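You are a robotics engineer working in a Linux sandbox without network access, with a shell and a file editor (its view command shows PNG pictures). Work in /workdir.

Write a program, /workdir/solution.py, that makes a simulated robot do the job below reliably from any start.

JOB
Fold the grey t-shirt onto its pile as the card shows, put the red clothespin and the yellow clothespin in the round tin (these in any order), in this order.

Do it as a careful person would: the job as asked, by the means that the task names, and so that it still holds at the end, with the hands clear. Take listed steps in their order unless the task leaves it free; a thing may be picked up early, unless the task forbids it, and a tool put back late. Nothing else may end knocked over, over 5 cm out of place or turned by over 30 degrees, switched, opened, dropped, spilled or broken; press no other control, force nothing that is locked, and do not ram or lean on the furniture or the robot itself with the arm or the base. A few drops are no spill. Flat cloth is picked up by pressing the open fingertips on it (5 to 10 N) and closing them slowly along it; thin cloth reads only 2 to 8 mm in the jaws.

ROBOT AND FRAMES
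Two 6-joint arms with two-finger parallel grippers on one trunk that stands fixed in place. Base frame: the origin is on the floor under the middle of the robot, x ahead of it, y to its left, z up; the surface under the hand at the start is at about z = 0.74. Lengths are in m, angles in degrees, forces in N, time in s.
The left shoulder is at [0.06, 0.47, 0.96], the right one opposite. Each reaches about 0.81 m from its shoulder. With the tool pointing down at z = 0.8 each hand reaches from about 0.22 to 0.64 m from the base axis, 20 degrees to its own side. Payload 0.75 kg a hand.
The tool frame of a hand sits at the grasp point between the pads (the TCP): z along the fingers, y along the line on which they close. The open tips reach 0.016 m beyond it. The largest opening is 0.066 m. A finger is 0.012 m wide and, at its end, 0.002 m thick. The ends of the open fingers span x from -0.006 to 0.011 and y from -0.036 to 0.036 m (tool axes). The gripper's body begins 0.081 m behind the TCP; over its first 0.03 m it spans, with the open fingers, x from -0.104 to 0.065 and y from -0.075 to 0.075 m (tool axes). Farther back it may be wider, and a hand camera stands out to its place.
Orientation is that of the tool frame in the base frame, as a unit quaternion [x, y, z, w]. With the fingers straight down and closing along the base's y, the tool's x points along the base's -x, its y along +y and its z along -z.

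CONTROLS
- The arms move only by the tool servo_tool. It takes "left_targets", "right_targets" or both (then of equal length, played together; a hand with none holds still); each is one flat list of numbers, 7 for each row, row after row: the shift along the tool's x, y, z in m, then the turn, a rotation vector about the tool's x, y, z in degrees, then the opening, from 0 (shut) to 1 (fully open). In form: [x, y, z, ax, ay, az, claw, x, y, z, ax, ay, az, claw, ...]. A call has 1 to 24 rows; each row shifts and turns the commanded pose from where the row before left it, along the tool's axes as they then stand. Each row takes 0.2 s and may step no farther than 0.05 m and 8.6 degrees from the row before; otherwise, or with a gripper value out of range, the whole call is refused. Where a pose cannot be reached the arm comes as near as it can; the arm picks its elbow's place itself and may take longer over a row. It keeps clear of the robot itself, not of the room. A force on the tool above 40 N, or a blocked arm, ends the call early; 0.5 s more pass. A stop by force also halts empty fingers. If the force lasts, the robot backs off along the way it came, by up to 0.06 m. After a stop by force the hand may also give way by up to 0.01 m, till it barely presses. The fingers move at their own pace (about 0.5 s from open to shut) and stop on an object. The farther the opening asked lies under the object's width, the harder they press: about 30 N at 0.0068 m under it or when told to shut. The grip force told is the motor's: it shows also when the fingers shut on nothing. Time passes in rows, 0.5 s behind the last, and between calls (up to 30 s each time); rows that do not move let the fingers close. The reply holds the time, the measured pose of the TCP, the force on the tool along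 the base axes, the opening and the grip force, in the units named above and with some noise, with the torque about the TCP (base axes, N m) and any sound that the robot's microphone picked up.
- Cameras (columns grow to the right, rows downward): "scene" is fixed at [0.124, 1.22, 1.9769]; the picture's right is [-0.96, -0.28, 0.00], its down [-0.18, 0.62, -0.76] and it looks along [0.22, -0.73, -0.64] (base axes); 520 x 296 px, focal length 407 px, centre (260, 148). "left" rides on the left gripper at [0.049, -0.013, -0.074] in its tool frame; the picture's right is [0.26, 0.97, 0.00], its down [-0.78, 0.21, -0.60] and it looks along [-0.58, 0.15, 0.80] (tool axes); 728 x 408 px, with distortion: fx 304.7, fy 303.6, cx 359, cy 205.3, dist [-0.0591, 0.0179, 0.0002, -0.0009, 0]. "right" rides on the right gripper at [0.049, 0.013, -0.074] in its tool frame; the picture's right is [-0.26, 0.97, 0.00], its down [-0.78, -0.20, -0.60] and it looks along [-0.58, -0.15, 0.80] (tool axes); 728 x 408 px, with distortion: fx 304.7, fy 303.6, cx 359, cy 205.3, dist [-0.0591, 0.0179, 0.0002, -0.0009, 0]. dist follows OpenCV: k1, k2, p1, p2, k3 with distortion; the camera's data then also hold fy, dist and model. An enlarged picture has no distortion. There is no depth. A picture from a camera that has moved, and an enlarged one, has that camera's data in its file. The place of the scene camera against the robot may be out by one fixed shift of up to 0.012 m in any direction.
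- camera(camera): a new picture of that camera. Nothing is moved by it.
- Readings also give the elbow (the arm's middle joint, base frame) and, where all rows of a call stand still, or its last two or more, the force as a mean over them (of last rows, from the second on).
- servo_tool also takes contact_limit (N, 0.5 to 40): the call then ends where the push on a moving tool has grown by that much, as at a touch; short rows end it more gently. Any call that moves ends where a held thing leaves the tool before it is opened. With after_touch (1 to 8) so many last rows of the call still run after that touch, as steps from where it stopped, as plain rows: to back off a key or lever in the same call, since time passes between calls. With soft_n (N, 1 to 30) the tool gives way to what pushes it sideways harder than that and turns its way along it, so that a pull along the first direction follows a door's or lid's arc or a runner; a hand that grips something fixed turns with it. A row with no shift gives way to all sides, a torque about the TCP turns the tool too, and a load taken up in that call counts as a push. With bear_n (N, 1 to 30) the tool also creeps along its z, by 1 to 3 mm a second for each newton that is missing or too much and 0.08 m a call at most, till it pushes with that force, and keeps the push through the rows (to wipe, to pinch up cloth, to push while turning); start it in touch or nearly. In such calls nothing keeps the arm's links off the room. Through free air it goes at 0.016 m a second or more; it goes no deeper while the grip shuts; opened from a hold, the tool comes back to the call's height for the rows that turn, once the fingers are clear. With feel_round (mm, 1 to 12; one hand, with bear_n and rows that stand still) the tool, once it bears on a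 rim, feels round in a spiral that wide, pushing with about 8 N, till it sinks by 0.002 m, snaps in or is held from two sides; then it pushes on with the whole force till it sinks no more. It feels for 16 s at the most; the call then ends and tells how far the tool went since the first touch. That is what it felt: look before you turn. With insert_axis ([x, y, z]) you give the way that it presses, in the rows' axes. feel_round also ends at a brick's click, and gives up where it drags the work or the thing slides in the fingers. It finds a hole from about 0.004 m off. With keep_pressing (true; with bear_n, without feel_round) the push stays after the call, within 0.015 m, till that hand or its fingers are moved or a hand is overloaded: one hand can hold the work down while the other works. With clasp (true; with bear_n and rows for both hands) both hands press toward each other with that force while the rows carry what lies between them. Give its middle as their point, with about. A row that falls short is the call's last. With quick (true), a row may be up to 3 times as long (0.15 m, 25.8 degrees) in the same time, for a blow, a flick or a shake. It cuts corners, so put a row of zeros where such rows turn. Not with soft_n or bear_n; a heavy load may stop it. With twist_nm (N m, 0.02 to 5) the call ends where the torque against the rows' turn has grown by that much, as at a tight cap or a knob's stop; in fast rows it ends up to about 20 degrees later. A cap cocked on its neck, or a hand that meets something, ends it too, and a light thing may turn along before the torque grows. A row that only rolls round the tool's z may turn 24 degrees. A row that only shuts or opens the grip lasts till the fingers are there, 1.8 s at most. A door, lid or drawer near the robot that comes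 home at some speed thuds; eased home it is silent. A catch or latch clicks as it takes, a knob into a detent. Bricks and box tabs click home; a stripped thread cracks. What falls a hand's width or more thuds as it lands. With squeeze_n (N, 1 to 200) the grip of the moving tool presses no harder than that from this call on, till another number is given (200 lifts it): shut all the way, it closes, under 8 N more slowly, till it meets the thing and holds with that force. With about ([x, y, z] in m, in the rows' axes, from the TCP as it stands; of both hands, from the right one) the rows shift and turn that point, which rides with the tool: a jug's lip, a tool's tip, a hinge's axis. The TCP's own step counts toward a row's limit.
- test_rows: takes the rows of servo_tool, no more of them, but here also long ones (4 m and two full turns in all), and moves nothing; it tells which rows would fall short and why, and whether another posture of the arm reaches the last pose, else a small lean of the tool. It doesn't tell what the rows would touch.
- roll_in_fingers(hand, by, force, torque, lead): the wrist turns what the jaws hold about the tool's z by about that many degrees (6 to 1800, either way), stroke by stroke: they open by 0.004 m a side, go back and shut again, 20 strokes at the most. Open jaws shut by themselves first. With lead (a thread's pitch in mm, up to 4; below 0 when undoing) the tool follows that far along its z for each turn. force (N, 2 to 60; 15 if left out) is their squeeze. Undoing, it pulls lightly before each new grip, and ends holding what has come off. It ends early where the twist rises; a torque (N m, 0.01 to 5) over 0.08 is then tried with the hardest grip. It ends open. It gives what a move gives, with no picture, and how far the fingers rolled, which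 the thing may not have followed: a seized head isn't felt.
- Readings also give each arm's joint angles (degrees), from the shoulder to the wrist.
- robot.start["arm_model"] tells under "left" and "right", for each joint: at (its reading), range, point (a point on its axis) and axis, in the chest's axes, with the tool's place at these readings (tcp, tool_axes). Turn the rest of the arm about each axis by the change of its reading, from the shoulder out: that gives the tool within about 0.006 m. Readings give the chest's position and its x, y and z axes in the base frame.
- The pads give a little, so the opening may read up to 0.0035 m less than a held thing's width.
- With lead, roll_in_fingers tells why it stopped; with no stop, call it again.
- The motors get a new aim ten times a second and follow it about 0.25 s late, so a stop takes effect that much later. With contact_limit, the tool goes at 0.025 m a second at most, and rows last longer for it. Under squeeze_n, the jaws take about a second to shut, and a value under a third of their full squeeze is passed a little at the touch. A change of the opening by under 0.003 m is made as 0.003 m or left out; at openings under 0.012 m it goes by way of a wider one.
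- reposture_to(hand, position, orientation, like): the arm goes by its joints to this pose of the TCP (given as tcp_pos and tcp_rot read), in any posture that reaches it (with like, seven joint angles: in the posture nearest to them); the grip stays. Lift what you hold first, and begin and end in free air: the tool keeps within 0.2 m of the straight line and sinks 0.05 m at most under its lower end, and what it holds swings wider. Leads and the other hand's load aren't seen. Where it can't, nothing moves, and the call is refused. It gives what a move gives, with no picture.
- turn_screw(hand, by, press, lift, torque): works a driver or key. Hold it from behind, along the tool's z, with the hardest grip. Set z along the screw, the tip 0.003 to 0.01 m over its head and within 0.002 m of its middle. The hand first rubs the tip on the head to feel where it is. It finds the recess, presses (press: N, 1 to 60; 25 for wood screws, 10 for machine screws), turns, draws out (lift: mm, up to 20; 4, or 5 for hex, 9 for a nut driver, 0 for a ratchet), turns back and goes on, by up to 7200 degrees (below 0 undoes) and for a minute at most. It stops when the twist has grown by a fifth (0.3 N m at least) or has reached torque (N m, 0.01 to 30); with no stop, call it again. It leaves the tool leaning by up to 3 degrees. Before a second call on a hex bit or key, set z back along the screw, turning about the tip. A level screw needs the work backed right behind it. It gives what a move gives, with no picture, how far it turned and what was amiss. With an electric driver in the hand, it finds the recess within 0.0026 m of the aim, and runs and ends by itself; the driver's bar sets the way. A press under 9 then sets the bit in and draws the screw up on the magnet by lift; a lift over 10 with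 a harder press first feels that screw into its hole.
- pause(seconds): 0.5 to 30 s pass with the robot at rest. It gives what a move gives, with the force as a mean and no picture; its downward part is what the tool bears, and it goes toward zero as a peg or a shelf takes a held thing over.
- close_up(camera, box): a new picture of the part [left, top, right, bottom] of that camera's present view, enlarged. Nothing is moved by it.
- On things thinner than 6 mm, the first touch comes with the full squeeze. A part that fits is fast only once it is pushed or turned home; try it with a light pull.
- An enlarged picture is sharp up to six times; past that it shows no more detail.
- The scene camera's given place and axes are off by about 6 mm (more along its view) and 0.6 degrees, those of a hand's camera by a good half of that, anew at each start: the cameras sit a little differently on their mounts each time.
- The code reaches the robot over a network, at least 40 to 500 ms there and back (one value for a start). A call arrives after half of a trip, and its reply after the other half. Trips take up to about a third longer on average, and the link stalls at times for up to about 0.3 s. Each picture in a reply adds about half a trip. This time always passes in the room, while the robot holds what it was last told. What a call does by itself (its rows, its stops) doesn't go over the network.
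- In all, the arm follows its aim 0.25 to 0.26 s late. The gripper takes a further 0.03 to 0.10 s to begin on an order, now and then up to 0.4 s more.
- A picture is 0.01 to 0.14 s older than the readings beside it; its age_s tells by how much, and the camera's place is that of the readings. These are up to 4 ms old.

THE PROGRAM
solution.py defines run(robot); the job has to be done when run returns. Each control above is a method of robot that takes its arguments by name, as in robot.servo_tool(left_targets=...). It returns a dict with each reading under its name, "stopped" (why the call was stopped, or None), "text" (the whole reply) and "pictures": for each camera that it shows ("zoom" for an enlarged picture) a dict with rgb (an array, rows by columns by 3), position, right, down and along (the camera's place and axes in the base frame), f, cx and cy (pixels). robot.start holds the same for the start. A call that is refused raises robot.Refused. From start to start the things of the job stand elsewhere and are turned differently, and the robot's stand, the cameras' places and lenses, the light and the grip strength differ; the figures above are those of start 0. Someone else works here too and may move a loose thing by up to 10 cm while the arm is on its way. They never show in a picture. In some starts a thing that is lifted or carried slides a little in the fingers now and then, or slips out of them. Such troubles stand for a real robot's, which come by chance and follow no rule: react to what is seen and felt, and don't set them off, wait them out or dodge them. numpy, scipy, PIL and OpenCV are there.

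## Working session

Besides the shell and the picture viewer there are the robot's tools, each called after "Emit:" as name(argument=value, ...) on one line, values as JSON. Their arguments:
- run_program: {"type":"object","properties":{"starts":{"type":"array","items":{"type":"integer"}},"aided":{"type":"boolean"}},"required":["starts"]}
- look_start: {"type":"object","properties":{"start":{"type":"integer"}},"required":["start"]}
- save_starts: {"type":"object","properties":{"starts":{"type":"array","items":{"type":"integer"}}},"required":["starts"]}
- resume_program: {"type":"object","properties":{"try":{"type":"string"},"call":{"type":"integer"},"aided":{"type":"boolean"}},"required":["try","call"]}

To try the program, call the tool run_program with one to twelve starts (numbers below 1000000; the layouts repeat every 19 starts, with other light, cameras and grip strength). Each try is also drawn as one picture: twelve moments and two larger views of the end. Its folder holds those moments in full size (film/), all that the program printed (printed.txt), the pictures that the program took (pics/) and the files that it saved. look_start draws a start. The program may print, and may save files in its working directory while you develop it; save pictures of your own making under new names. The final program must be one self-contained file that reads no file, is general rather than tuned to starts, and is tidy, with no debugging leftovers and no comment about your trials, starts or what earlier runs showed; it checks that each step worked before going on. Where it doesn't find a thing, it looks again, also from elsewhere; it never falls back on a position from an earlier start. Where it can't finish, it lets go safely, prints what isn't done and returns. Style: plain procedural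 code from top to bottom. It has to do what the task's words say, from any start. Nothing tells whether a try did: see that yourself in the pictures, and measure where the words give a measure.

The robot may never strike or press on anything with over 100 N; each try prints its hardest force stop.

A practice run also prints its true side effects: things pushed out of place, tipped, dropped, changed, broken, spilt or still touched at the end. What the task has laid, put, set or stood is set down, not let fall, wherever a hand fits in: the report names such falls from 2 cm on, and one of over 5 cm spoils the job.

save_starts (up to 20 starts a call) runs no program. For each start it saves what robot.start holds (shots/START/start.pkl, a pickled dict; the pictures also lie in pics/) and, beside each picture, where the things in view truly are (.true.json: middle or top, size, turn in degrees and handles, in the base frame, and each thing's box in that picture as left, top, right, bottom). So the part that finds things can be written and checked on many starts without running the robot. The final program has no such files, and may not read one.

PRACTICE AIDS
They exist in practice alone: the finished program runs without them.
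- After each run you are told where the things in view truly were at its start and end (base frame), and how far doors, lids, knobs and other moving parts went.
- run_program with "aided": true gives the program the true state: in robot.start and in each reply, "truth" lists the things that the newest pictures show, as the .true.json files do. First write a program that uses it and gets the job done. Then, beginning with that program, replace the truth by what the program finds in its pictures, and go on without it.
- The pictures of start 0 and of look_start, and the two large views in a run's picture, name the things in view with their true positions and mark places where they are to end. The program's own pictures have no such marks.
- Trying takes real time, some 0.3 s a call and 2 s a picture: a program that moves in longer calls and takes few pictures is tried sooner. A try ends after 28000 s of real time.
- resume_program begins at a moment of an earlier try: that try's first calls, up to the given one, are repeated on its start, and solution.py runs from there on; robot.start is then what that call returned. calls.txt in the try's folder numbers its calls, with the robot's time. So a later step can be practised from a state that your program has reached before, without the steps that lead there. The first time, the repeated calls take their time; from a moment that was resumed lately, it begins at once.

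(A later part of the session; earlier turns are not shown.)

```bash
cd /workdir && cat src/c_things.py src/d_cloth.py
```

```text
# ---------------------------------------------------------------- the tin and the clothespins

WORK_AREA = np.array([(0.1, -0.31), (0.6, -0.31), (0.72, -0.22), (0.72, 0.16), (0.58, 0.26), (0.1, 0.29)])


def opening(hand):
    return S["reply"][hand + "_opening"]


def height(hand):
    return fingertips(*where(hand))[2] - TABLE


def span(hand, xy):
    """Level distance from a shoulder."""
    return np.linalg.norm(np.asarray(xy)[..., :2] - SHOULDER[hand][:2], axis=-1)


def tips_at(xy, above, R, grip=None):
    """Waypoint with the fingertips so far above a place on the table."""
    return tcp_for(at(xy, TABLE + above), R), R, grip


def rise(hands, above):
    """Take the hands straight up till the fingertips are at least so high."""
    low = {h: (S["aim"][h][0] + (above - height(h)) * UP, None, None) for h in hands if height(h) < above - 0.02}
    if low:
        move(low)


def stand_back(hand):
    """Bring a hand out of the other one's way."""
    if SIDE[hand] * S["aim"][hand][0][1] < 0.36 or height(hand) < 0.12:
        rise([hand], 0.15)
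        move({hand: (vec(0.3, 0.42 * SIDE[hand], 1.05), tool(90), 1.0)})


def obstacles(*ignored):
    blocked = ~S["table"] | S["tall"] | S["pile"]["mask"] | S["heap"]
    for name, (middle, _) in S["things"].items():
        if name not in ignored:
            blocked |= spot_of(middle, SIZE[name])
    return blocked


def look_for(name, hand):
    """Find a thing afresh: from close by, else from above, else from all round."""
    stand_back(other(hand))
    found = find_thing(look_at(hand, S["things"][name][0], 0.36), name)
    for postures in ([OVERVIEW], SURVEY[2:8]):
        if found is None:
            found = find_thing([view for q in postures for view in views_from(q)], name)
    if found is not None:
        S["things"][name] = found
    return found is not None


def plan_carry(name, goal, steepest=44, askew=12):
    """Hand, place of the grip against the thing's middle, and the tool's axes at both ends; or None.

    The tin is taken by its wall and keeps its heading; a clothespin is taken across its middle.
    """
    start, turn = S["things"][name]
    if name in PINS:
        grips = [(turn + side + off, 0) for side in (90, -90) for off in (0, -askew, askew)]
        swings, above = sorted(range(-180, 180, 15), key=abs), 0.0
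    else:
        grips = [(closing, side) for closing in range(0, 360, 12) for side in (1, -1)]
        swings, above = [0], 0.025
    for tilt, lean in itertools.product((0, 8, 14), sorted(range(-28, steepest + 1, 4), key=abs)):
        plans = []
        for hand, (closing, side) in itertools.product(HANDS, grips):
            R = tipped(tool(closing, lean, closing - 90), tilt, 180)
            offset = side * (TIN_RADIUS - 0.002) * toward(closing)
            first = tips_at(start + offset, above, R)[:2]
            if max(span(hand, start), span(hand, goal)) > 0.75 or not (reaches(hand, *first) and clears_stand(*first)):
                continue
            for swing in swings:
                last = tips_at(goal + offset, above, spin(2, swing) @ R)[:2]
                if reaches(hand, *last) and clears_stand(*last):
                    rolls = joints_for(hand, *first)[5], joints_for(hand, *last)[5]
                    skew = abs(wrap(closing - turn - 90, 180)) if name in PINS else 0
                    cost = max(np.abs(rolls)) + abs(rolls[0] - rolls[1]) + 8 * skew + 200 * span(hand, goal)
                    plans.append((cost, hand, offset, R, last[1]))
                    break
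        if plans:
            return min(plans, key=lambda plan: plan[0])[1:]
    return None


def lower_to(hand, xy, above, R, grip, rows=()):
    """Bring the fingertips down to a height over a place, making up for the arm's lag."""
    move({hand: tips_at(xy, above + 0.035, R)}, {hand: tips_at(xy, above + 0.02, R), "step": 0.015})
    p = tips_at(xy, above, R)[0] + np.clip(lag(hand), -0.012, 0.012)
    return move({hand: (p, R, None), "step": 0.01}, {"rows": 1}, {hand: (None, None, grip)}, *rows)


def carry(name, goal, plan, drop=0.0, over=0.02):
    """Take a thing to a place, so far over the table, and set it down. Returns False if it got lost."""
    hand, offset, first, last = plan
    start = S["things"][name][0]
    above = 0.003 if name in PINS else TIN_RIM - TABLE - 0.022
    move({hand: tips_at(start + offset, 0.13, first, 0.7 if name in PINS else 0.6)})
    held = lower_to(hand, start + offset, above, first, 0.0) and (name not in PINS or opening(hand) > 0.006)
    if held:
        held = move({hand: tips_at(start + offset, above + over, first), "step": 0.02},
                    {hand: tips_at(goal + offset, above + over, last), "step": 0.03})
        held = held and (name not in PINS or opening(hand) > 0.006)
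    if held:
        if over > 0.04:
            move({hand: tips_at(goal + offset + lag(hand)[:2], above + drop + 0.03, last), "step": 0.02})
        p = tips_at(goal + offset, above + drop - 0.003, last)[0] + np.clip(lag(hand), -0.01, 0.01)
        move({hand: (p, last, None), "step": 0.01}, {"rows": 2})
        S["things"][name] = goal, S["things"][name][1] + heading(last[:2, 1]) - heading(first[:2, 1])
    p = S["aim"][hand][0]
    move({hand: (None, None, 0.38)}, {hand: (p + 0.07 * UP, None, None), "step": 0.025}, {hand: (p + 0.14 * UP, None, 0.6)})
    return held


def way_to(name, goal, blocked):
    """The next place to take a thing to: the goal itself, or a corner or change of hands on the way."""
    start = S["things"][name][0]
    room = clearance(blocked)
    need = min(SIZE[name] + 0.015, value_at(room, start), value_at(room, goal)) - 0.003
    open_places = (room > SIZE[name] + 0.01) & (GRID[..., 0] > 0.28) & ~spot_of(start, 0.08)
    stops = np.vstack([goal, GRID[::10, ::10][open_places[::10, ::10]]])
    shares = np.linspace(0, 1, 25)[:, None, None]
    detour = np.arange(len(stops)) > 0
    cost = 0.1 * detour
    for end in (start, goal):
        tight = np.maximum(need - value_at(room, end + shares * (stops - end)).min(0), 0)
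        stretch = np.min([np.maximum(span(h, stops), span(h, end)) + 0.1 * np.maximum(span(h, stops) - 0.6, 0) * detour
                          for h in HANDS], axis=0)
        cost = cost + np.linalg.norm(stops - end, axis=1) + (50 if name == "tin" else 0.5) * tight
        cost = cost + 2 * np.maximum(stretch - 0.6, 0) * np.where(detour, 1.5, 1) + 50 * np.maximum(stretch - 0.715, 0)
    return stops[np.argmin(cost)]


def plan_leg_of(name, stop):
    """The place nearest to a stop that a thing can be carried to, and the plan; at a pinch it is taken askew."""
    start = S["things"][name][0]
    for askew in (12, 28, 44) if name in PINS else (0,):
        for end in np.linspace(stop, start, int(length(stop - start) / 0.015) + 3)[:-2]:
            plan = plan_carry(name, end, askew=askew)
            if plan is not None:
                return end, plan
    return stop, None


def nearer_hand(*places):
    return min(HANDS, key=lambda h: max(span(h, xy) for xy in places))


def bring(name, goal, near_enough=0.025):
    """Move a thing over the table to a place, leg by leg, looking at it before and after each."""
    hand = nearer_hand(S["things"][name][0], goal)
    for _ in range(6):
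        if not look_for(name, hand):
            return False
        start = S["things"][name][0]
        if length(goal - start) < near_enough:
            return True
        blocked = obstacles(name)
        stop, plan = plan_leg_of(name, way_to(name, goal, blocked))
        if plan is None:
            return False
        hand = plan[0]
        stand_back(other(hand))
        line = start + np.linspace(0, 1, 25)[:, None] * (stop - start)
        free = name == "tin" or value_at(clearance(blocked & S["table"]), line).min() > 0.04
        carry(name, stop, plan, over=0.02 if free else 0.11)
    return False


def parking_place(name, taken, *ignored):
    """A place for a thing that is well clear of the area that the shirt needs."""
    start, size = S["things"][name][0], SIZE[name]
    places = GRID[::5, ::5][np.all(GRID[::5, ::5] > (0.28, -0.81), axis=2)]
    aside = value_at(clearance(taken), places) - size
    room = value_at(clearance(obstacles(name, *ignored) & S["table"]), places) - size
    edge = value_at(clearance(~S["table"]), places) - size
    stretch = np.min([span(h, places) for h in HANDS], axis=0)
    direct = np.min([np.maximum(span(h, places), span(h, start)) for h in HANDS], axis=0) < 0.715
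    score = (np.minimum(aside, 0.05) + 0.25 * np.minimum(aside, 0.1) + 2 * np.minimum(room, 0.03)
             + 4 * np.minimum(edge, 0.01) + 0.02 * direct + 0.015 * (places[:, 1] > 0.1)
             - 0.04 * np.linalg.norm(places - start, axis=1)
             - 0.3 * np.maximum(stretch - 0.62, 0) - 9 * np.maximum(stretch - 0.71, 0) - (stretch < 0.22))
    return places[np.argmax(score)]


def clear_work_area():
    """Put the clothespins and the tin aside, so that the shirt can be spread."""
    taken = patch(WORK_AREA + (0, S["spot"][1])) | S["pile"]["mask"] | S["tall"]
    home = S["tin home"] = S["things"]["tin"][0]
    place = parking_place("tin", taken, *PINS)
    corner = way_to("tin", place, obstacles("tin", *PINS))
    lane = cv2.polylines(np.zeros(taken.shape, np.uint8), [cell_of([home, corner, place])], False, 1) > 0
    for pin in sorted(PINS, key=lambda pin: -S["things"][pin][0][1]):
        bring(pin, parking_place(pin, taken | grown(lane, TIN_RADIUS - 0.02) | spot_of(place, TIN_RADIUS), "tin"))
    if look_for("tin", nearer_hand(home)):
        S["tin home"] = S["things"]["tin"][0]
        bring("tin", place, 0.02)


def is_in_tin(pin):
    """Look down into the tin for a clothespin."""
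    middle = S["things"]["tin"][0]
    hand = nearer_hand(middle)
    stand_back(other(hand))
    c = chart(look_at(hand, middle, 0.36)[0], TIN_RIM)
    return area(c[pin] & c["seen"] & spot_of(middle, TIN_RADIUS)) > 0.0001


def put_in_tin(pin, onto):
    """Set a clothespin down in the tin, on a floor so high; it changes hands on the way if need be."""
    for _ in range(5):
        if not look_for(pin, nearer_hand(S["things"][pin][0])):
            return is_in_tin(pin)
        plan = plan_carry(pin, S["things"]["tin"][0], steepest=28)
        if plan is None:
            bring(pin, handover_place(pin))
            continue
        if not look_for("tin", plan[0]) or not look_for(pin, plan[0]):
            continue
        plan = plan_carry(pin, S["things"]["tin"][0], steepest=28)
        if plan and carry(pin, S["things"]["tin"][0], plan, drop=onto, over=0.1) and is_in_tin(pin):
            return True
    return False


def handover_place(pin):
    """A free place for a clothespin from which the hand nearer to the tin can take it upright."""
    hand, start = nearer_hand(S["things"]["tin"][0]), S["things"][pin][0]
    places = GRID[::5, ::5][GRID[::5, ::5, 0] > 0.29]
    room = value_at(clearance(obstacles(pin)), places)
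    cost = np.maximum(span(hand, places), span(nearer_hand(start), places)) + 5 * np.maximum(0.08 - room, 0)
    return places[np.argmin(cost + (np.linalg.norm(places - start, axis=1) < 0.04))]
# ---------------------------------------------------------------- handling cloth

JOINT_STIFFNESS = vec(150, 150, 150, 50, 50, 50)


def pinch_axes(hand, xy, closing, slack):
    """Tool axes for a pinch: the closing line level and near a heading, the tool as upright as can be."""
    choices = []
    outward = xy + 0.008 * toward(bearing(hand, xy))
    for off, flip in itertools.product(sorted(range(-90, 91, 10), key=abs), (0, 180)):
        if choices and abs(off) > slack:
            break
        turn = closing + off + flip
        for lean in sorted(range(-27, 40, 3), key=abs):
            R = tool(turn, lean, turn - 90)
            p = tips_at(outward, 0.0, R)[0]
            if reaches(hand, p, R) and clears_stand(tips_at(xy, -0.01, R)[0], R):
                choices.append((abs(lean) + 30 * abs(off) / max(slack, 1) + 0.12 * abs(joints_for(hand, p, R)[5]), R))
                break
    return min(choices, key=lambda choice: choice[0])[1] if choices else None


def pressing(hand, p, R, force):
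    """The change of aim that makes the soft arm press its fingertips straight down."""
    q, step = joints_for(hand, p, R), 0.01
    slope = np.array([fingertips(*pose_of(hand, q + e)) - fingertips(p, R) for e in step * np.eye(6)]) / np.radians(step)
    give = slope.T @ (slope[:, 2] / JOINT_STIFFNESS)
    return -give / give[2] * np.clip(force * give[2], 0.001 * force, 0.004 * force)


def holds(*hands):
    return all(0.0012 < opening(h) < 0.02 for h in hands)


def try_pinch(grips, width, force, floor):
    axes = {h: pinch_axes(h, *grip) for h, grip in grips.items()}
    if any(R is None for R in axes.values()):
        return

    def level(above):
        return {h: tips_at(grips[h][0], floor + above, axes[h], width) for h in grips}

    way = [level(0.11)] if max(height(h) for h in grips) > floor + 0.07 else []
    if not move(*way, level(0.04), level(0.022)):
        return
    press = {}
    for h in grips:
        p = level(0.0)[h][0]
        press[h] = p + np.clip(lag(h), -0.012, 0.012) + pressing(h, p, axes[h], force)
        S["closing"][h], S["axes"][h] = heading(axes[h][:2, 1]), axes[h]
    lift = dict({h: (level(0.03)[h][0], None, 0.0) for h in grips}, rows=2)
    if not move(dict({h: (press[h] + 0.002 * UP, None, None) for h in grips}, rows=3), {"rows": 1},
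                dict({h: (press[h], None, 0.1) for h in grips}, rows=5), {h: (None, None, 0.0) for h in grips}, lift):
        move({h: (None, None, 0.0) for h in grips}, lift)


def pinch(grips, width=0.6, floor=0.0, thickness=0.0):
    """Press open fingertips on the cloth at {hand: (place, closing heading, slack)}, shut them slowly, lift a little."""
    for more, force in ((0.0, 6.0), (0.15, 8.0)):
        try_pinch(grips, min(width + more, 1.0), force, floor)
        grips = {h: grip for h, grip in grips.items() if not holds(h) or opening(h) < thickness}
        if not grips:
            return True
    return False


def held_at(hand, xy, above, lean=0.0, azimuth=0.0, turn=0.0):
    return tips_at(xy, above, tool(S["closing"][hand] + turn, lean, azimuth))


def mirror_turn(hand, axis):
    """How far a pinch turns when its cloth is folded over a line with this heading."""
    return 2 * wrap(axis - S["closing"][hand] + 90, 180)


def tips_of(hand):
    return fingertips(*where(hand))[:2]


def let_go(*hands):
    """Open the fingers and take them up out of the cloth."""
    out = {h: S["aim"][h][0] - 0.035 * S["aim"][h][1][:, 2] for h in hands}
    move(dict({h: (S["aim"][h][0] + 0.002 * UP, None, 0.4) for h in hands}, rows=2),
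         dict({h: (out[h], None, None) for h in hands}, rows=2), {h: (out[h] + 0.09 * UP, None, None) for h in hands})


def put_down():
    """Lay whatever the hands still hold onto the middle of the table, and let go."""
    hands = [h for h in HANDS if holds(h)]
    if hands and max(height(h) for h in hands) > 0.08:
        if len(hands) == 1:
            rise([other(hands[0])], 0.15)
            move({other(hands[0]): posture(other(hands[0]), ASIDE)})
        move(*[{h: held_at(h, (x, 0.12 * SIDE[h] * (len(hands) - 1)), above) for h in hands}
               for x, above in ((0.45, 0.5), (0.545, 0.35), (S["spot"][0] + 0.035, 0.02))])
    let_go(*[h for h in HANDS if opening(h) < 0.02 or height(h) < 0.08])


def just_inside(mask, point, inset=0.022, slack=90):
    """A pinch a little way in from a point of the outline."""
    inward = unit(GRID[mask & spot_of(point, 0.05)].mean(0) - point)
    return point + inset * inward, heading(inward) + 90, slack


def outermost(mask, direction):
    points = outline(mask)
    return points[np.argmax(points @ toward(direction))]


def hands_apart():
    return length(tips_of("left") - tips_of("right"))


def lay(width, depths, middle, shake=False):
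    """Hang the shirt taut between both hands and draw it over the table toward the robot, which spreads it.

    It hangs down between the two depths; the middle between the hands is at the given y.
    To shake the collar out, the left hand is first held far lower than the right one.
    """
    end = S["spot"][0]

    def line(x, above, tilt=0.0):
        level, upright = width / 2 * toward(tilt)
        return {h: held_at(h, (x, middle + SIDE[h] * level), above - SIDE[h] * upright) for h in HANDS}

    knee = end + 1.35 * depths[0]
    lift = [line(0.45, 0.49, 42), {"rows": 3}] if shake else []
    lift += [line(max(knee + 0.02, end + 1.1 * depths[1]), depths[1] + 0.03), {"rows": 2}]
    draw = [line(knee, depths[0]), line(end + 0.04, 0.045), dict(line(end, 0.015), rows=2)]
    return all(move(*way) and holds(*HANDS) for way in (lift, draw))


def turn_with_cloth():
    """The hands are to turn as the line between them turns across the table."""
    for hand in HANDS:
        S["closing"][hand] += wrap(90 - heading(tips_of("left") - tips_of("right")))
```

```bash
cd /workdir && cat src/e_shirt.py
```

```text
# ---------------------------------------------------------------- spreading the shirt

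# The folded shirt's width at the hem and at the collar: the hem is to lie hidden under the rest.
FOLDED_WIDTH = vec(0.19, 0.208)
# Where the shirt is pinched, in the pattern: a fold uses up a little cloth.
FOLD_LINE = np.array([(0.122, 0.424), (0.102, 0.018)])
SHOULDER_SPOT, NECK_SPOT = vec(0.185, 0.395), vec(0.095, 0.442)
HEM_EDGE = [(0.05, 0.0), HEM_CORNER, (HEM_CORNER[0], 0.14)]
SIDE_LENGTH, STRETCH = 0.375, 0.022
# With the pinched edge at this heading, the collar's band falls open as the shirt hangs.
HANGING_EDGE = -41
# The collar's heading and the left hand's place in the pattern, by the corner that lies farthest.
DIAGONALS = {"hem": (132, (0.14, 0.39)), "other sleeve": (48, (-0.155, 0.385)), "own sleeve": (-39, (-0.12, 0.085))}
# Places and heights by which the left hand drags the hanging shirt out.
DRAG = [((0.38, -0.08), 0.63), ((0.38, -0.08), 0.54), ((0.38, -0.02), 0.47), ((0.39, 0.19), 0.42), ((0.4, 0.31), 0.3)]


def take_from_heap(shirt):
    """Draw the heap's leftmost lobe, a sleeve, out of it; the left hand takes it by the shoulder."""
    grip = just_inside(shirt["mask"], outermost(shirt["mask"], 85))
    hand = "left" if span("left", grip[0]) < 0.67 else "right"
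    goal = vec(0.375, 0.1 if hand == "right" else min(grip[0][1] + 0.19, S["left"] - 0.08))
    if not pinch({hand: grip}):
        return False
    move({hand: held_at(hand, goal + 0.02 * unit(grip[0] - goal), 0.05)}, {hand: held_at(hand, goal, 0.015)})
    let_go(hand)
    shirt = see_shirt(*HANDS)
    if shirt is None:
        return False
    points = outline(shirt["mask"])
    tip = points[np.argmin(np.linalg.norm(points - goal - 0.03 * unit(goal - grip[0]), axis=1))]
    points = points[np.abs(np.linalg.norm(points - tip, axis=1) - 0.102) < 0.003]
    if len(points) == 0 or not pinch({"left": just_inside(shirt["mask"], points[np.argmax(points[:, 0])], 0.016, 20)}):
        return False
    S["closing"]["left"] += wrap(HANGING_EDGE - S["closing"]["left"], 180)
    return True


def take_corner(shirt, first):
    """The left hand takes the outermost corner in a direction, or the next one to the left that it reaches."""
    for direction in range(first, first + 90, 15):
        grip = just_inside(shirt["mask"], outermost(shirt["mask"], direction))
        if span("left", grip[0]) < 0.68:
            return pinch({"left": grip})
    return take_from_heap(shirt)


def take_tail():
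    """Hang the shirt from the left hand and drag it out; the right hand takes the end that trails.

    Gives the length of cloth between the hands, or None.
    """
    for lower in (0.0, 0.1):
        way = [{"left": held_at("left", xy, above - lower), "step": 0.04} for xy, above in DRAG]
        way[0].update(right=posture("right", ASIDE), step=0.046)
        way[-1].update(right=posture("right", OVERVIEW))
        shirt = move(way[0], {"rows": 3}, *way[1:]) and see_shirt("right")
        if not shirt or not holds("left"):
            return None
        tail = outermost(shirt["mask"], -105)
        if span("right", tail) < 0.66:
            break
    if not pinch({"right": just_inside(shirt["mask"], tail)}):
        return None
    return min(length(fingertips(*where("left")) - at(tail, TABLE)) + 0.01, 0.52)


def far_corner(shirt, tip):
    """Which corner of the shirt lies farthest after a lay by a diagonal, and the match that tells it."""
    fits = {}
    for corner, (collar, held) in DIAGONALS.items():
        fit = fit_pattern(shirt, range(collar - 12, collar + 13, 3), tip[0] - 0.15)
        # A sleeve reaches farther out than a hem corner does.
        short = max(S["spot"][0] + 0.3 - tip[0], 0) * (corner != "hem")
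        fits[corner] = dict(fit, gap=fit["gap"] + 0.05 * length(in_pattern(fit, tips_of("left")) - held) + 0.2 * short)
    corner = min(fits, key=lambda corner: fits[corner]["gap"])
    return corner if fits[corner]["gap"] < 0.018 else None, fits[corner]


def shoulder_grip(shirt, fit, by_neck):
    """A pinch on the far shoulder: by the neck, or else as far out toward the sleeve as the left hand reaches."""
    side = vec(np.sign(fit["up"][1]), 1)
    fit = fit_part(shirt, fit, side * TOP_EDGE)
    spots = on_pattern(fit, side * np.linspace(NECK_SPOT if by_neck else SHOULDER_SPOT, NECK_SPOT, 8))
    return spots[np.argmin(np.maximum(span("left", spots), 0.685))], heading(fit["up"]) + 90, 90


def open_out(shirt):
    """From a heap, lay the shirt out with its collar to the left.

    Hung by a shoulder it trails the opposite hem corner. Laid by these two it shows the other hem
    corner or the other sleeve. Laid by a shoulder and the hem corner below it, it lies open.
    Every third time it is begun from another corner, so that a tangle isn't made over and over.
    """
    S["spreadings"] += 1
    heap = area(shirt["mask"]) < 0.055 and np.ptp(outline(shirt["mask"])[:, 0]) < 0.28
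    if not (take_from_heap(shirt) if heap else take_corner(shirt, 15 if S["spreadings"] % 3 != 1 else 105)):
        return
    for n in range(3):
        width = take_tail()
        if width is None or not lay(width, (0.24, 0.31), S["spot"][1] - 0.04 * (heap and n == 0)):
            return
        let_go("right")
        shirt = see_shirt("right")
        if shirt is None or not holds("left"):
            return
        tip = outermost(shirt["mask"], 0)
        corner, fit = far_corner(shirt, tip)
        S["face up"] = corner != "hem" and shows_print(shirt)
        if corner == "hem":
            grips = {"right": just_inside(shirt["mask"], tip)}
        else:
            let_go("left")
            shirt = see_shirt(*HANDS) or shirt
            grips = {"left": just_inside(shirt["mask"], outermost(shirt["mask"], 15))}
        if corner == "own sleeve":
            grips["left"] = shoulder_grip(shirt, fit, by_neck=False)
        if corner == "other sleeve":
            # The loose hem corner must stay out of the pinch and off the line between the hands.
            # Where much of the print shows, it lies underneath.
            grips = {"left": shoulder_grip(shirt, fit, by_neck=area(shirt["print"]) > 0.002),
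                     "right": just_inside(shirt["mask"], outermost(shirt["mask"], -110))}
        if not pinch(grips):
            return
        if "right" in grips:
            lay_by_side(np.clip(SIDE_LENGTH, hands_apart(), hands_apart() + 0.025), S["spot"][1], shake=True)
            return


def shows_print(shirt):
    return area(shirt["print"]) > 0.0001


def lay_by_side(width, middle, shake=False):
    """Lay the shirt, held at a shoulder and at the hem, with its collar to the left. This turns it over."""
    turn_with_cloth()
    laid = lay(width + STRETCH, (0.27, 0.385), middle, shake)
    if laid:
        S["face up"] = not S["face up"]
        let_go(*HANDS)
    return laid


# ---------------------------------------------------------------- folding

def in_pattern(fit, points):
    return (np.asarray(points) - fit["hem"]) @ np.array([-across(fit["up"]), fit["up"]]).T


def lies_open(shirt, fit):
    """Whether the far side of the shirt lies spread, at least at the collar and the shoulder."""
    return area(shirt["mask"]) > 0.1 and fit["gap"] < (0.026 if fit_part(shirt, fit, TOP_EDGE)["gap"] < 0.009 else 0.014)


def turn_over(shirt, fit):
    """Lift the shirt by its far fold line and lay it on its other face, with that side folded in.

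    A hem that doesn't lie flat is taken by its corner instead, so that the other corner hangs free.
    """
    grips = {}
    for hand, edge, point in zip(HANDS, (TOP_EDGE, HEM_EDGE), FOLD_LINE):
        part = fit_part(shirt, fit, edge)
        grips[hand] = np.minimum(on_pattern(part, point), (1, S["left"] - 0.015)), heading(part["up"]) + 90, 10
    flat = part["gap"] < 0.01
    if not flat:
        grips["right"] = just_inside(shirt["mask"], outermost(shirt["mask"], -60))
    middle = max(S["spot"][1], 0.038) if S["face up"] else S["spot"][1]
    if pinch(grips):
        laid = lay_by_side(min(length(FOLD_LINE[0] - FOLD_LINE[1]), hands_apart() + 0.015), middle)
        S["folds"] = int(laid and flat and not S["face up"])


def near_fold(shirt, fit):
    """Where the near fold runs in the pattern, at hem and collar; None if it isn't straight and in its place."""
    sideways, along = in_pattern(fit, outline(shirt["mask"])).T
    edge = (sideways < 0) & (along > 0.04) & (along < min(0.41, S["left"] - fit["hem"][1] - 0.025))
    if edge.sum() < 100 or fit["gap"] > 0.008:
        return None
    line = np.polyfit(along[edge], sideways[edge], 1)
    ends = np.polyval(line, (0.0, 0.45))
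    crooked = np.percentile(np.abs(np.polyval(line, along[edge]) - sideways[edge]), 95)
    return ends if crooked < 0.015 and np.all(np.abs(ends + FOLDED_WIDTH / 2) < (0.028, 0.022)) else None


def fold_far_side(shirt, fit):
    """Take the far sleeve and hem corner and fold them in."""
    # The crease forms a little inside the line that the hands swing about.
    crease = 0.75 * FOLDED_WIDTH + 0.5 * near_fold(shirt, fit) + 0.012
    line = on_pattern(fit, np.c_[crease, (0.0, 0.45)])
    up = unit(line[1] - line[0])
    inward = across(up)
    grips = {"left": (on_pattern(fit_part(shirt, fit, TOP_EDGE), (0.255, 0.36)), heading(up) - 90, 20),
             "right": (on_pattern(fit_part(shirt, fit, HEM_EDGE), (0.157, 0.018)), heading(inward), 10)}
    if not pinch(grips, width=0.45):
        return
    arms = {h: (line[0] - grips[h][0]) @ inward for h in HANDS}
    way = []
    for angle in range(45, 181, 45):
        c, s = toward(angle)
        way.append({h: tips_at(grips[h][0] + arms[h] * (1 - c) * inward, 0.02 + 0.85 * s * arms[h],
                               spin(2, mirror_turn(h, heading(up)) * angle / 180) @ S["axes"][h]) for h in HANDS})
    way[-1]["left"] = way[-1]["left"][0] + at(-0.01 * inward, 0.04), *way[-1]["left"][1:]
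    S["folds"] = 2 if move(*[dict(w, step=0.03) for w in way]) and holds(*HANDS) else 0


def box_of(mask):
    """Middle, the way to the left end, length and width of the rectangle round a mask, and how well it is filled."""
    middle, size, angle = cv2.minAreaRect(outline(mask).astype(np.float32))
    turn = wrap(angle - 90, 90) + 90
    up = toward(turn)
    return {"middle": np.array(middle, float), "up": up, "length": np.ptp(outline(mask) @ up),
            "width": np.ptp(outline(mask) @ across(up)), "full": area(mask) / (size[0] * size[1])}


def end_of(mask, box, way):
    """The middle of the left (1) or right (-1) end of a folded shirt."""
    line = box["middle"] + way * np.arange(0, 0.3, CELL)[:, None] * box["up"]
    return line[value_at(mask, line)][-1]


def fold_hem(shirt, box):
    """Lift the hem by its corners, which draws the collar within reach, and lay it up to the collar."""
    up, far, hem = box["up"], -across(box["up"]), end_of(shirt["mask"], box, -1)
    points = GRID[shirt["mask"]] - hem
    edges = np.percentile(points[np.abs(points @ up - 0.04) < 0.015] @ far, (1, 99))
    inset = np.clip((edges[1] - edges[0] - 0.156) / 2, 0.011, 0.018)
    near = hem + (edges[0] + inset) * far + 0.016 * up
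    grips = {"left": (near + np.clip(span("left", near) - 0.685, 0, 0.03) * up, heading(up) - 32, 30),
             "right": (hem + (edges[1] - inset) * far + 0.015 * up, heading(up), 0)}
    if not pinch(grips):
        return
    top = min(-0.17 - grips["left"][0][1], 0)
    goal = top + 0.235
    way = []
    for along, above, lean in ((top, 0.1, 30), (top, 0.26, 29), (0.55 * top + 0.45 * goal, 0.17, 28),
                               (0.2 * top + 0.8 * goal, 0.09, 26), (goal, 0.028, 24)):
        way.append({h: held_at(h, grips[h][0] + along * up, above, lean * (h == "left"), -60) for h in HANDS})
    S["folds"] = 3 if move(*[dict(w, step=0.035) for w in way]) and holds(*HANDS) else 0
```

```bash
cd /workdir && cat src/f_pile.py src/g_run.py
```

```text
# ---------------------------------------------------------------- looking at the pile

PILE_TOP, PILE_PRINT = 0.041, -0.054
# Top views of the pile: how far each spot lies to the left of its middle, and toward its collars.
SIDEWAYS, ALONG = np.meshgrid(np.arange(-0.15, 0.15, CELL), np.arange(-0.16, 0.16, CELL))
LEVELS = np.arange(-0.026, 0.09, 0.002)


def on_pile(sideways, along):
    """The place so far to the left of the pile's middle and so far toward its collars."""
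    collar = S["pile"]["collar"]
    return S["pile"]["middle"] + np.multiply.outer(sideways, across(collar)) + np.multiply.outer(along, collar)


def pile_pose(lean, swing):
    """Waypoint from which the right hand's camera sees the pile clear of its fingers."""
    azimuth = bearing("right", S["pile"]["middle"])
    R = tipped(tool(heading(S["pile"]["collar"]) + 105, lean, azimuth), swing, azimuth + 90)
    sight = 0.56 * vec(-0.225, -0.103, 0.969) + vec(0.049, 0.013, -0.074)
    return at(on_pile(0, -0.028), TABLE + PILE_TOP) - R @ sight, R, 1.0


def pile_views():
    """Three enlarged pictures of the pile from different sides."""
    rise(["right"], 0.15)
    lean = next((lean for lean in range(0, 30, 2) if all(reaches("right", *pile_pose(lean, swing)[:2])
                                                         for swing in (-11, 11))), 30)
    # Over a near pile, more lean would bring the wrist right above the shoulder.
    views, more = [], 9 if span("right", S["pile"]["middle"]) > 0.39 else 5
    for pose in (pile_pose(lean, 11), pile_pose(lean + more, 0), pile_pose(lean, -11)):
        move({"right": pose}, {"rows": 2})
        picture = call("close_up", camera="right", box=[185, 0, 505, 180])["pictures"]["zoom"]
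        views.append({"hand": "right", "picture": dict(picture, fy=picture["f"], dist=[0] * 5), "other": where("left"),
                      "joints": read_joints("right", S["reply"]), "clear": np.ones(picture["rgb"].shape[:2], np.uint8)})
    return views


def measure_bare_pile():
    """Place the pile finely by its print, note by how much each view misplaces it, and keep its heights."""
    views, offsets = pile_views(), []
    for view in views:
        mark = chart(view, TABLE + PILE_TOP)["yellow"] & spot_of(on_pile(0, -0.04), 0.11)
        offsets.append(GRID[mark].mean(0) - on_pile(0, PILE_PRINT) if area(mark) > 0.004 else np.zeros(2))
    S["pile"]["middle"] = S["pile"]["middle"] + np.mean(offsets, axis=0)
    S["misplaced"] = offsets - np.mean(offsets, axis=0)
    heights, mark = relief(views)
    S["bare"], S["print"] = np.minimum(cv2.medianBlur(heights.astype(np.float32), 5), 0.002), max(area(mark), 0.006)


def seen_at_levels(view, offset):
    """A view laid onto each level over the pile: the grain that it shows, and where it shows cloth and print."""
    rgb = view["picture"]["rgb"].astype(np.float32) + 3
    grain = np.log(rgb.mean(2))
    grain = cv2.GaussianBlur(grain, (0, 0), 1.4) - cv2.GaussianBlur(grain, (0, 0), 4.5)
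    grain /= np.sqrt(cv2.GaussianBlur(grain * grain, (0, 0), 4.0) + 1e-5)
    chart(view, TABLE)
    c = tones(cv2.GaussianBlur(rgb, (0, 0), 1.0), view["wood"])
    cloth = grown(grown(((c["warm"] < -0.3) & (c["light"] < -0.25)) | c["yellow"], 0.006), -0.006)
    cloth = filled(max(blobs(cloth), key=lambda blob: (filled(blob) & c["yellow"]).sum(), default=cloth))
    image, xy = np.dstack([grain, cloth, c["yellow"]]).astype(np.float32), on_pile(SIDEWAYS, ALONG) + offset
    pixels = [pixels_of(view, np.dstack([xy, np.full(ALONG.shape, TABLE + PILE_TOP + z)]))[0] for z in LEVELS]
    return np.array([cv2.remap(image, p, None, cv2.INTER_LINEAR) for p in pixels])


def smoothest(cost):
    """For each spot the cheapest level, where steps to the neighbours cost extra (semi-global matching)."""
    total = np.zeros_like(cost)
    for axis, way in itertools.product((0, 1), (1, -1)):
        path = np.zeros_like(cost.swapaxes(0, axis)[0])
        for line, sums in zip(cost.swapaxes(0, axis)[::way], total.swapaxes(0, axis)[::way]):
            path = np.minimum(path - path.min(1, keepdims=True), 2.5)
            wide = np.pad(path, ((0, 0), (2, 2)), mode="edge")
            path = line + np.min([path, wide[:, 1:-3] + 0.15, wide[:, 3:-1] + 0.15, wide[:, :-4] + 0.4, wide[:, 4:] + 0.4], 0)
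            sums += path
    return total.argmin(2)


def relief(views):
    """Top views of the pile: the level at which the views agree, and where that shows the print."""
    grain, cloth, mark = np.moveaxis([seen_at_levels(*pair) for pair in zip(views, S["misplaced"])], -1, 0)
    match = np.mean([a * b for a, b in itertools.combinations(grain, 2)], axis=0)
    match = np.array([cv2.GaussianBlur(level, (0, 0), 2.0) for level in match])
    cost = np.where(cloth.min(0) > 0.5, -np.minimum(match, 0.8), 1.0)
    cost[0] = 0.05
    level = cv2.medianBlur(smoothest(np.moveaxis(cost, 0, -1)).astype(np.uint8), 5)
    body = filled(blobs(grown(grown(level > 0, -0.006), 0.006) | (np.hypot(SIDEWAYS, ALONG) < 0.05))[0])
    return LEVELS[level * body], np.take_along_axis(mark.mean(0), level[None].astype(int), 0)[0] > 0.5


def see_on_pile():
    """The shirt on the pile: where it lies, how high, how thick in the main, how much print shows and on what line."""
    heights, mark = relief(pile_views())
    points, line = np.dstack([SIDEWAYS, ALONG]), None
    heights = cv2.morphologyEx(heights, cv2.MORPH_OPEN, disc(0.004))
    mask = filled(blobs(grown(grown(heights > S["bare"] + 0.007, -0.004), 0.004) | (np.hypot(SIDEWAYS, ALONG) < 0.01))[0])
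    for core in blobs(grown(mark & mask, -0.008))[:1]:
        # The printed picture has no grain to match, so it is taken to lie as high as the cloth round it.
        plain = grown(core, 0.016)
        heights[plain] = np.clip(heights[plain], *np.percentile(heights[grown(plain, 0.008) & ~plain], (20, 80)))
        picture = points[grown(core, 0.012) & mark]
        lettering = points[mark & mask & (np.abs(ALONG - picture[:, 1].mean() + 0.06) < 0.018)]
        if len(lettering) > 120:
            tip = picture[picture[:, 1] > np.percentile(picture[:, 1], 90)].mean(0)
            foot = np.percentile(lettering[:, 0], (2, 98)).mean(), lettering[:, 1].mean()
            line = np.poly1d(np.polyfit((tip[1], foot[1]), (tip[0], foot[0]), 1))
    return {"mask": mask, "heights": cv2.morphologyEx(heights, cv2.MORPH_OPEN, disc(0.008)) * mask,
            "level": np.median(heights[(np.abs(SIDEWAYS) < 0.08) & (np.abs(ALONG) < 0.09)]),
            "print": area(mark & mask) / S["print"], "front": line is not None, "line": line or np.poly1d(0)}


def past_rim(look, spot, outward):
    """How far the shirt reaches past a stretch of the pile's rim: where it is short, and where it is long."""
    points = np.dstack([SIDEWAYS, ALONG]) - spot
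    within = look["mask"] & (np.abs(points @ across(outward)) < 0.04)
    reach = np.where(within, points @ outward, -1).max(axis=abs(outward[0]))
    return np.percentile(reach[reach > -1], (30, 90)) if within.any() else vec(-0.05, -0.05)


def past_end(look, end):
    """How far the shirt reaches past the pile's collar end (1) or its other end (-1), in the mean."""
    return np.mean([past_rim(look, (sideways, 0.121 * end), (0, end)) for sideways in (0.045, -0.045)])


# ---------------------------------------------------------------- onto the pile

# Stretches of the pile's rim: the middle of each, and the way out.
RIM = [((0.104 * side, along), (side, 0)) for side in (1, -1) for along in (0.05, -0.055)] \
    + [((sideways, -0.126), (0, -1)) for sideways in (0.045, -0.045)]
# Heights over the pile and forces at the start and the end of a stroke.
GENTLE, FIRM = ((0.011, 1.0),) * 2, ((0.006, 2.5),) * 2


def over_pile(sideways, along, above):
    return {"right": held_at("right", on_pile(sideways, along), PILE_TOP + above), "step": 0.03}


def put_on_pile(shirt, box):
    """Pinch the folded shirt through all its layers, turn it over as it hangs and draw it onto the pile.

    The pinch is so far from the fold that this end rolls over as a flap, which keeps the rest from pleating.
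    """
    if "bare" not in S:
        measure_bare_pile()
    up, fold = box["up"], end_of(shirt["mask"], box, -1)
    points = GRID[shirt["mask"]] - fold
    middle = np.percentile(points[np.abs(points @ up - 0.05) < 0.025] @ across(up), (1, 99)).mean()
    # The side that was folded first curls more, so it gets the smaller share; the shirt then hangs a little askew.
    grip = fold + (middle + 0.005) * across(up) + 0.05 * up
    if not pinch({"right": (grip, heading(up), 0)}, width=1.0, floor=0.003, thickness=0.0055):
        return False
    S["folds"], hang = 0, box["length"] - 0.06
    if not move({"right": held_at("right", grip + 0.3 * hang * up, 0.7 * hang), "step": 0.035},
                {"right": held_at("right", grip + 0.4 * hang * up, hang + 0.1), "step": 0.035}):
        return False
    S["closing"]["right"] += wrap(heading(-S["pile"]["collar"]) - heading(up))
    far_edge = box["length"] / 2 - 0.009
    if not move(over_pile(0.005, far_edge + 0.025, hang + 0.05), {"rows": 3}) or not holds("right"):
        return False
    # This curve keeps the hanging part taut.
    move(*[over_pile(sideways, far_edge + beyond - back * hang, above * hang) for sideways, beyond, back, above
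           in ((0.005, 0.025, 0.0, 1.0), (0.004, 0.02, 0.2, 0.89), (0.0, 0.011, 0.55, 0.67), (-0.003, 0.0, 0.78, 0.43))])
    let_go("right")
    return True


def take_off_pile(look):
    """Lift the shirt clear of the pile, to fold it anew."""
    spot = on_pile(*np.clip(np.dstack([SIDEWAYS, ALONG])[look["mask"]].mean(0), -0.06, 0.06))
    if not pinch({"right": (spot, heading(S["pile"]["collar"]), 90)}, width=0.85, floor=PILE_TOP + 0.003):
        return False
    del S["bare"]
    move({"right": held_at("right", spot, 0.5), "step": 0.035})
    return True


def stroke(start, shift, touch):
    """Draw the shut fingertips over the shirt on the pile, and look at it again."""
    ends = on_pile(*start), on_pile(*(start + shift))
    R = pinch_axes("right", max(ends, key=lambda xy: span("right", xy)), heading(ends[1] - ends[0]), 30)
    if R is not None and all(clears_stand(tips_at(xy, PILE_TOP, R)[0], R) for xy in ends) \
            and move(*[{"right": tips_at(ends[0], PILE_TOP + z, R, 0.0)} for z in (0.13, 0.08, 0.065)]):
        first, last = [tips_at(xy, PILE_TOP + above, R)[0] for xy, (above, _) in zip(ends, touch)]
        first, last = [p + np.clip(lag("right"), -0.012, 0.012) + pressing("right", p, R, force)
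                       for p, (_, force) in zip((first, last), touch)]
        move({"right": (first, None, None), "rows": 3}, {"right": (last, None, None), "step": 0.015},
             {"rows": 1}, {"right": (last + 0.07 * UP, None, None), "rows": 2})
    return see_on_pile()


def pull_aside(look, along, more, side=None):
    """A stroke that takes the print's line so much beyond the pile's middle, or to a given side."""
    off = look["line"](along)
    side = side or (1 if off < 0 else -1)
    return vec(off + 0.045 * side, along), vec(side * min(max(-off * side, 0) + more, 0.05), 0), GENTLE


def highest(look, part=True):
    """Where the shirt, or a part of it, stands up most, and by how much."""
    heights = look["heights"] * part
    top = np.argmax(cv2.blur(heights, (7, 7)))
    return vec(SIDEWAYS.flat[top], ALONG.flat[top]), heights.max() - look["level"]


def sweep(look, peak, farthest):
    """A stroke that skims the shirt toward a corner and lays down what stands up there."""
    outward = unit(np.where(peak > 0, 1, -1) * vec(1, abs(peak[1]) > 0.015 or abs(peak[0]) < 0.05))
    line = peak - np.arange(0.012, 0.06, CELL)[:, None] * outward
    cells = np.round((line - (SIDEWAYS[0, 0], ALONG[0, 0])) / CELL).astype(int)
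    heights = np.maximum(look["heights"][cells[:, 1], cells[:, 0]], look["level"] + 0.004)
    foot = line[np.argmin(heights)] - 0.008 * outward
    travel = np.min((vec(0.1, 0.115) - foot * np.sign(outward)) / np.maximum(np.abs(outward), 1e-3))
    return foot, min(travel, length(peak - foot) + farthest) * outward, ((heights.min() - 0.004, 0.0),) * 2


def unroll(look):
    """Sweep back the flap at the near end, and then any corner that stays folded over the lettering."""
    for n in range(4):
        ends = [past_rim(look, *stretch)[0] for stretch in RIM[-2:]]
        side = RIM[-2 + np.argmin(ends)][0][0]
        peak, rise = highest(look, (SIDEWAYS * np.sign(side) > 0.025) & (ALONG < -0.02))
        if (n < 2 and not look["front"]) or (n == 0 and np.mean(ends) < -0.012):
            look = stroke(vec(0, -0.051 - min(np.mean(ends), 0)), vec(0, -0.09), ((look["level"] - 0.003, 0.0),) * 2)
        elif look["print"] < 0.8 and rise > 0.012:
            look = stroke(*sweep(look, peak, 0.08))
    return look


def faults(look):
    """What isn't neat: {name: (size against what the card lets pass, the stroke that mends it or None)}."""
    peak, rise = highest(look)
    mend = sweep(look, peak, 0.012)
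    if abs(peak[0]) < (0.06 if peak[1] > 0 else 0.03) and peak[1] > -0.075:
        mend = pull_aside(look, min(peak[1], 0.08), 0.012)
    found = {"bump": (rise / 0.019, mend), "print": ((1 - look["print"]) / 0.17, pull_aside(look, 0.07, 0.016))}
    off = (past_end(look, 1) - past_end(look, -1)) / 2
    way = -np.sign(off)
    found["along"] = abs(off) / 0.016, (vec(0, off + 0.065 * way), vec(0, way * min(abs(off) + 0.008, 0.035)), FIRM)
    for along in (0.08, -0.07):
        off = abs(look["line"](along))
        found["aside", along] = off / 0.016, pull_aside(look, along, 0.4 * off)
    for spot, outward in RIM:
        short, long = past_rim(look, spot, outward)
        spot, outward = vec(*spot), vec(*outward)
        found[("short", *spot)] = -short / 0.02, (spot + (short - 0.03) * outward, min(-short, 0.035) * outward, FIRM)
        found[("long", *spot)] = long / 0.02, None
    return found


def smooth_on_pile(look):
    """Unroll the shirt's near end, spread it to both sides, then mend what is left. Gives the last look."""
    look = unroll(look)
    for along, more in ((0.08, 0.02), (-0.07, 0.018), (0.015, 0.012)):
        if look["front"]:
            mend = pull_aside(look, along, more)
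            look = stroke(*mend)
            look = stroke(*pull_aside(look, along, 0.8 * more, -np.sign(mend[1][0])))
    tried = []
    for _ in range(7):
        left = {name: fault for name, fault in faults(look).items() if fault[1] and tried.count(name) < 2}
        name = max(left, key=lambda name: left[name][0])
        if left[name][0] < 0.72:
            break
        tried.append(name)
        look = stroke(*left[name][1])
    return look


def worst_fault(look):
    return max(size for size, _ in faults(look).values()) if look["front"] else np.inf


def fold_shirt():
    """Spread the shirt, fold it as the card shows and put it on its pile. Each step goes by what is seen."""
    S["face up"], S["folds"], S["spreadings"], turns = False, 0, 0, 0
    for steps_left in range(20, 0, -1):
        put_down()
        shirt = see_shirt(*HANDS, thick=S["folds"] == 3)
        if shirt is None:
            look = see_on_pile() if "bare" in S else None
            if look is None or area(look["mask"]) < 0.005 or not take_off_pile(look):
                return False
            continue
        box, fit = box_of(shirt["mask"]), fit_pattern(shirt, range(70, 115, 2), S["spot"][0] + 0.08)
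        S["face up"] |= shows_print(shirt)
        folds = 0 if shows_print(shirt) else S["folds"]
        if folds == 3 and 0.21 < box["length"] < 0.28 and box["width"] < 0.245 and box["full"] > 0.82:
            look = see_on_pile() if put_on_pile(shirt, box) else None
            if look is not None and area(look["mask"]) > 0.02:
                look = smooth_on_pile(look)
                if worst_fault(look) < 1.25 or steps_left < 8 or not take_off_pile(look):
                    return worst_fault(look) < 1.1
        elif folds >= 2 and 0.42 < box["length"] < 0.5 and 0.17 < box["width"] < 0.235 and box["full"] > 0.88:
            fold_hem(shirt, box)
        elif folds >= 1 and near_fold(shirt, fit) is not None:
            fold_far_side(shirt, fit)
        elif lies_open(shirt, fit) and turns < 2 + S["face up"]:
            turns += 1
            turn_over(shirt, fit)
        else:
            S["folds"], turns = 0, 0
            open_out(shirt)
    return False
# ---------------------------------------------------------------- the job

def run(robot):
    begin(robot)
    missing = survey()
    if missing:
        print("Nothing done; not found:", ", ".join(missing))
        return
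    clear_work_area()
    if not fold_shirt():
        print("The shirt is not folded neatly onto its pile.")
    put_down()
    S["heap"] = S["pile"]["mask"]
    bring("tin", S["tin home"])
    onto = 0.004
    for pin in PINS:
        if put_in_tin(pin, onto):
            del S["things"][pin]
            onto += 0.011
        else:
            print("The", pin, "clothespin is not in the tin.")
    if not bring("tin", S["tin home"], near_enough=0.035):
        print("The tin is not back in its place.")
    rise(HANDS, 0.2)
```

```bash
cd /workdir && cat src/[a-g]_*.py > /tmp/all.py && python - <<'E'
import ast,re,collections
src=open('/tmp/all.py').read()
t=ast.parse(src)
defs=[]
for n in t.body:
    if isinstance(n,ast.FunctionDef): defs.append(n.name)
    elif isinstance(n,ast.Assign):
        for x in ast.walk(n.targets[0]):
            if isinstance(x,ast.Name): defs.append(x.id)
loads=collections.Counter(x.id for x in ast.walk(t) if isinstance(x,ast.Name) and isinstance(x.ctx,ast.Load))
print('unused',[d for d in defs if not loads[d]])
calls=collections.Counter(x.func.id for x in ast.walk(t) if isinstance(x,ast.Call) and isinstance(x.func,ast.Name))
print('never called',[n.name for n in t.body if isinstance(n,ast.FunctionDef) and not calls[n.name]])
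# shadowing
for f in t.body:
    if isinstance(f,ast.FunctionDef):
        loc={x.id for x in ast.walk(f) if isinstance(x,ast.Name) and isinstance(x.ctx,ast.Store)}|{a.arg for a in f.args.args}
        s=loc&set(defs)
        if s: print(f.name,'shadows',s)
        ld={x.id for x in ast.walk(f) if isinstance(x,ast.Name) and isinstance(x.ctx,ast.Load)}
        u=loc-ld-{'_'}
        if u: print(f.name,'unused locals',u)
print(max(len(l) for l in src.splitlines()), sum(len(l)>120 for l in src.splitlines()))
E
ls runs | tail -3; ls runs/*026* | head -20; grep -h -i "calib" runs/*026*/*/printed.txt | head -20; cat dev/wrap.py | head -60
```

```text
unused ['run']
never called ['look', 'run']
smoothest unused locals {'sums'}
past_rim shadows {'look'}
past_end shadows {'look'}
take_off_pile shadows {'look'}
pull_aside shadows {'look'}
highest shadows {'look'}
sweep shadows {'look'}
unroll shadows {'rise', 'look'}
faults shadows {'rise', 'look'}
smooth_on_pile shadows {'look'}
worst_fault shadows {'look'}
fold_shirt shadows {'look'}
126 7
026_start46
026_start54
026_start56
runs/026_start22:
030_see.pkl
077_see.pkl
084_see.pkl
090_hang.jpg
092_see.pkl
096_hang.jpg
098_hang.jpg
103_see.pkl
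108_hang.jpg
114_see.pkl
119_hang.jpg
121_release.jpg
125_see.pkl
126_flat.jpg
130_release.jpg
134_see.pkl
135_flat.jpg
139_release.jpg
143_see.pkl
# ---- development wrappers
LIMIT = 4500
_call2 = call
def call(name, **a):
    if time.time() - T0 > LIMIT and not S.get("over"):
        S["over"] = 1; raise RuntimeError("time")
    return _call2(name, **a)
def tr(tag=""):
    t = [t for t in S.get("truth") or [] if t["name"] == "grey t-shirt"]
    if t: note(tag, {k: v for k, v in t[0].items() if k not in ("name", "box")})
def snap(tag, centre=(0.45, 0.0, 0.85), r=0.42):
    c = S["robot"].start["pictures"].get("scene") or S.get("scene")
    if c is None: c = call("camera", camera="scene")["pictures"]["scene"]
    S["scene"] = c
    d = (vec(*centre) - c["position"]) @ np.array([c["right"], c["down"], c["along"]]).T
    u, v, s = c["cx"] + c["f"] * d[0] / d[2], c["cy"] + c["f"] * d[1] / d[2], c["f"] * r / d[2]
    H, W = c["rgb"].shape[:2]
    box = [int(max(u - s, 0)), int(max(v - 0.75 * s, 0)), int(min(u + s, W)), int(min(v + 0.75 * s, H))]
    try:
        im = call("close_up", camera="scene", box=box)["pictures"]["zoom"]["rgb"]
        cv2.imwrite(f"{len(LOG):03d}_{tag}.jpg", im[..., ::-1])
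    except S["robot"].Refused as e: note("snap refused", e)
def state(): return {k: v for k, v in S.items() if k not in ("robot", "reply", "scene")}
_find_shirt = find_shirt
def find_shirt(views, *a, **k):
    if "things" in S: keep("see", (views, state())); tr("see")
    if S.get("snaps") == 2 and len(views) == 2: snap("flat", (0.42, 0.02, 0.75), 0.26)
    return _find_shirt(views, *a, **k)
def logged(name, show=lambda r: r, after=None):
    f = globals()[name]
    def g(*a, **k):
        note(">", name)
        r = f(*a, **k)
        note("<", name, show(r))
        if after: after()
        return r
    globals()[name] = g
_fit = fit_pattern
def fit_pattern(*a):
    f = _fit(*a)
    note("fit", round(heading(f["up"])), f["hem"], "gap", round(f["gap"], 4), "area", round(area(a[0]["mask"]), 3), "print", round(area(a[0]["print"]), 4))
    return f
_try = try_pinch
def try_pinch(grips, *a):
    t = time.time(); _try(grips, *a)
    note("pinch", a, "real", round(time.time() - t), [(h, g[0], round(S["closing"].get(h, 0)), "lean", round(np.degrees(np.arccos(min(1, -where(h)[1][2, 2])))), "op", opening(h), S["reply"][h + "_grasp_force"], "tips", fingertips(*where(h))) for h, g in grips.items()])
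_move = move
def move(*way, **k):
    ok = _move(*way, **k)
    if k: return ok
    held = [h for h in HANDS if holds(h) and h in S["closing"] and S.get("snaps")]
    if held and any(h in w for w in way for h in held) and max(height(h) for h in held) > 0.15:
        p = np.mean([fingertips(*where(h)) for h in held], axis=0)
        snap("hang", (p[0], p[1], (p[2] + TABLE) / 2), 0.42 if len(held) > 1 else 0.28)
    return ok
_let_go = let_go
def let_go(*hands):
    if hands and S.get("snaps") == 2 and holds(*hands):
        p = np.mean([fingertips(*where(h)) for h in hands], axis=0); snap("release", p + (0.04, 0, 0), 0.3)
        note("release at", [fingertips(*where(h)) for h in hands], [opening(h) for h in hands])grep: runs/*026*/*/printed.txt: No such file or directory
```

```bash
cd /workdir && sed -n 60,140p dev/wrap.py; cat dev/var1.py; ls runs/026_start22 | tail -12; grep -h -i "calib" runs/026_*/*.txt | head -20
```

```text
        note("release at", [fingertips(*where(h)) for h in hands], [opening(h) for h in hands])
    _let_go(*hands)
def setsnaps(n): return lambda: S.update(snaps=n)
for n in ("take_from_heap", "take_corner", "take_tail", "open_out", "near_fold", "fold_far_side", "fold_hem", "bring", "put_in_tin", "is_in_tin", "fold_shirt"): logged(n)
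logged("box_of", lambda b: "L %.3f W %.3f F %.2f" % (b["length"], b["width"], b["full"]))
_pile_views = pile_views
def pile_views():
    S["snaps"] = 0
    views = _pile_views()
    keep("zoom", ([{k: v for k, v in view.items() if k != "clear"} for view in views], state())); tr("pile")
    return views
_see_on_pile = see_on_pile
def see_on_pile():
    look = _see_on_pile()
    note("faults", "level %.3f" % look["level"], look["front"], [(k if isinstance(k, str) else " ".join(map(str, k)), round(float(v[0]), 2)) for k, v in sorted(faults(look).items(), key=lambda kv: -kv[1][0])[:4]])
    return look
_stroke = stroke
def stroke(*a):
    note("stroke", vec(*a[0], *a[1], *a[2][0], *a[2][1])); return _stroke(*a)
_smooth = smooth_on_pile
def smooth_on_pile(look):
    r = _smooth(look); snap("pile", at(S["pile"]["middle"], 0.78), 0.2); return r
logged("measure_bare_pile", lambda r: (S["misplaced"], S["pile"]["middle"]), after=lambda: S.update(snaps=2))
logged("take_off_pile", after=lambda: S.update(taken=1))
_worst = worst_fault
def worst_fault(look):
    r = _worst(look); note("worst", r)
    return 2.0 if startno() in REDO and not S.get("taken") else r
_open_out = open_out
def open_out(shirt):
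    if S.get("taken") and startno() in REDO:
        snap("pile", at(S["pile"]["middle"], 0.78), 0.3); raise RuntimeError("enough")
    return _open_out(shirt)
logged("put_on_pile")
logged("far_corner", lambda r: (r[0], r[1]["gap"]))
logged("clear_work_area", lambda r: S["things"], after=setsnaps(1))
_near = turn_over
def turn_over(*a):
    S["snaps"] = 2; note("> turn_over, face up", S["face up"]); r = _near(*a); note("< turn_over", r); return r
_lay = lay
def lay(*a):
    r = _lay(*a); note("lay", a, r, "apart %.3f" % hands_apart(), [(opening(h), S["reply"][h + "_force"]) for h in HANDS]); return r
_run = run
def run(robot):
    try:
        _run(robot)
    except Exception:
        import traceback
        note(traceback.format_exc()); print("EXC")
    finally:
        dump()
REDO = ()
218_zoom.pkl
227_zoom.pkl
236_zoom.pkl
237_pile.jpg
calls.txt
film
film.png
log.pkl
notes.txt
pics
printed.txt
solution.py
```

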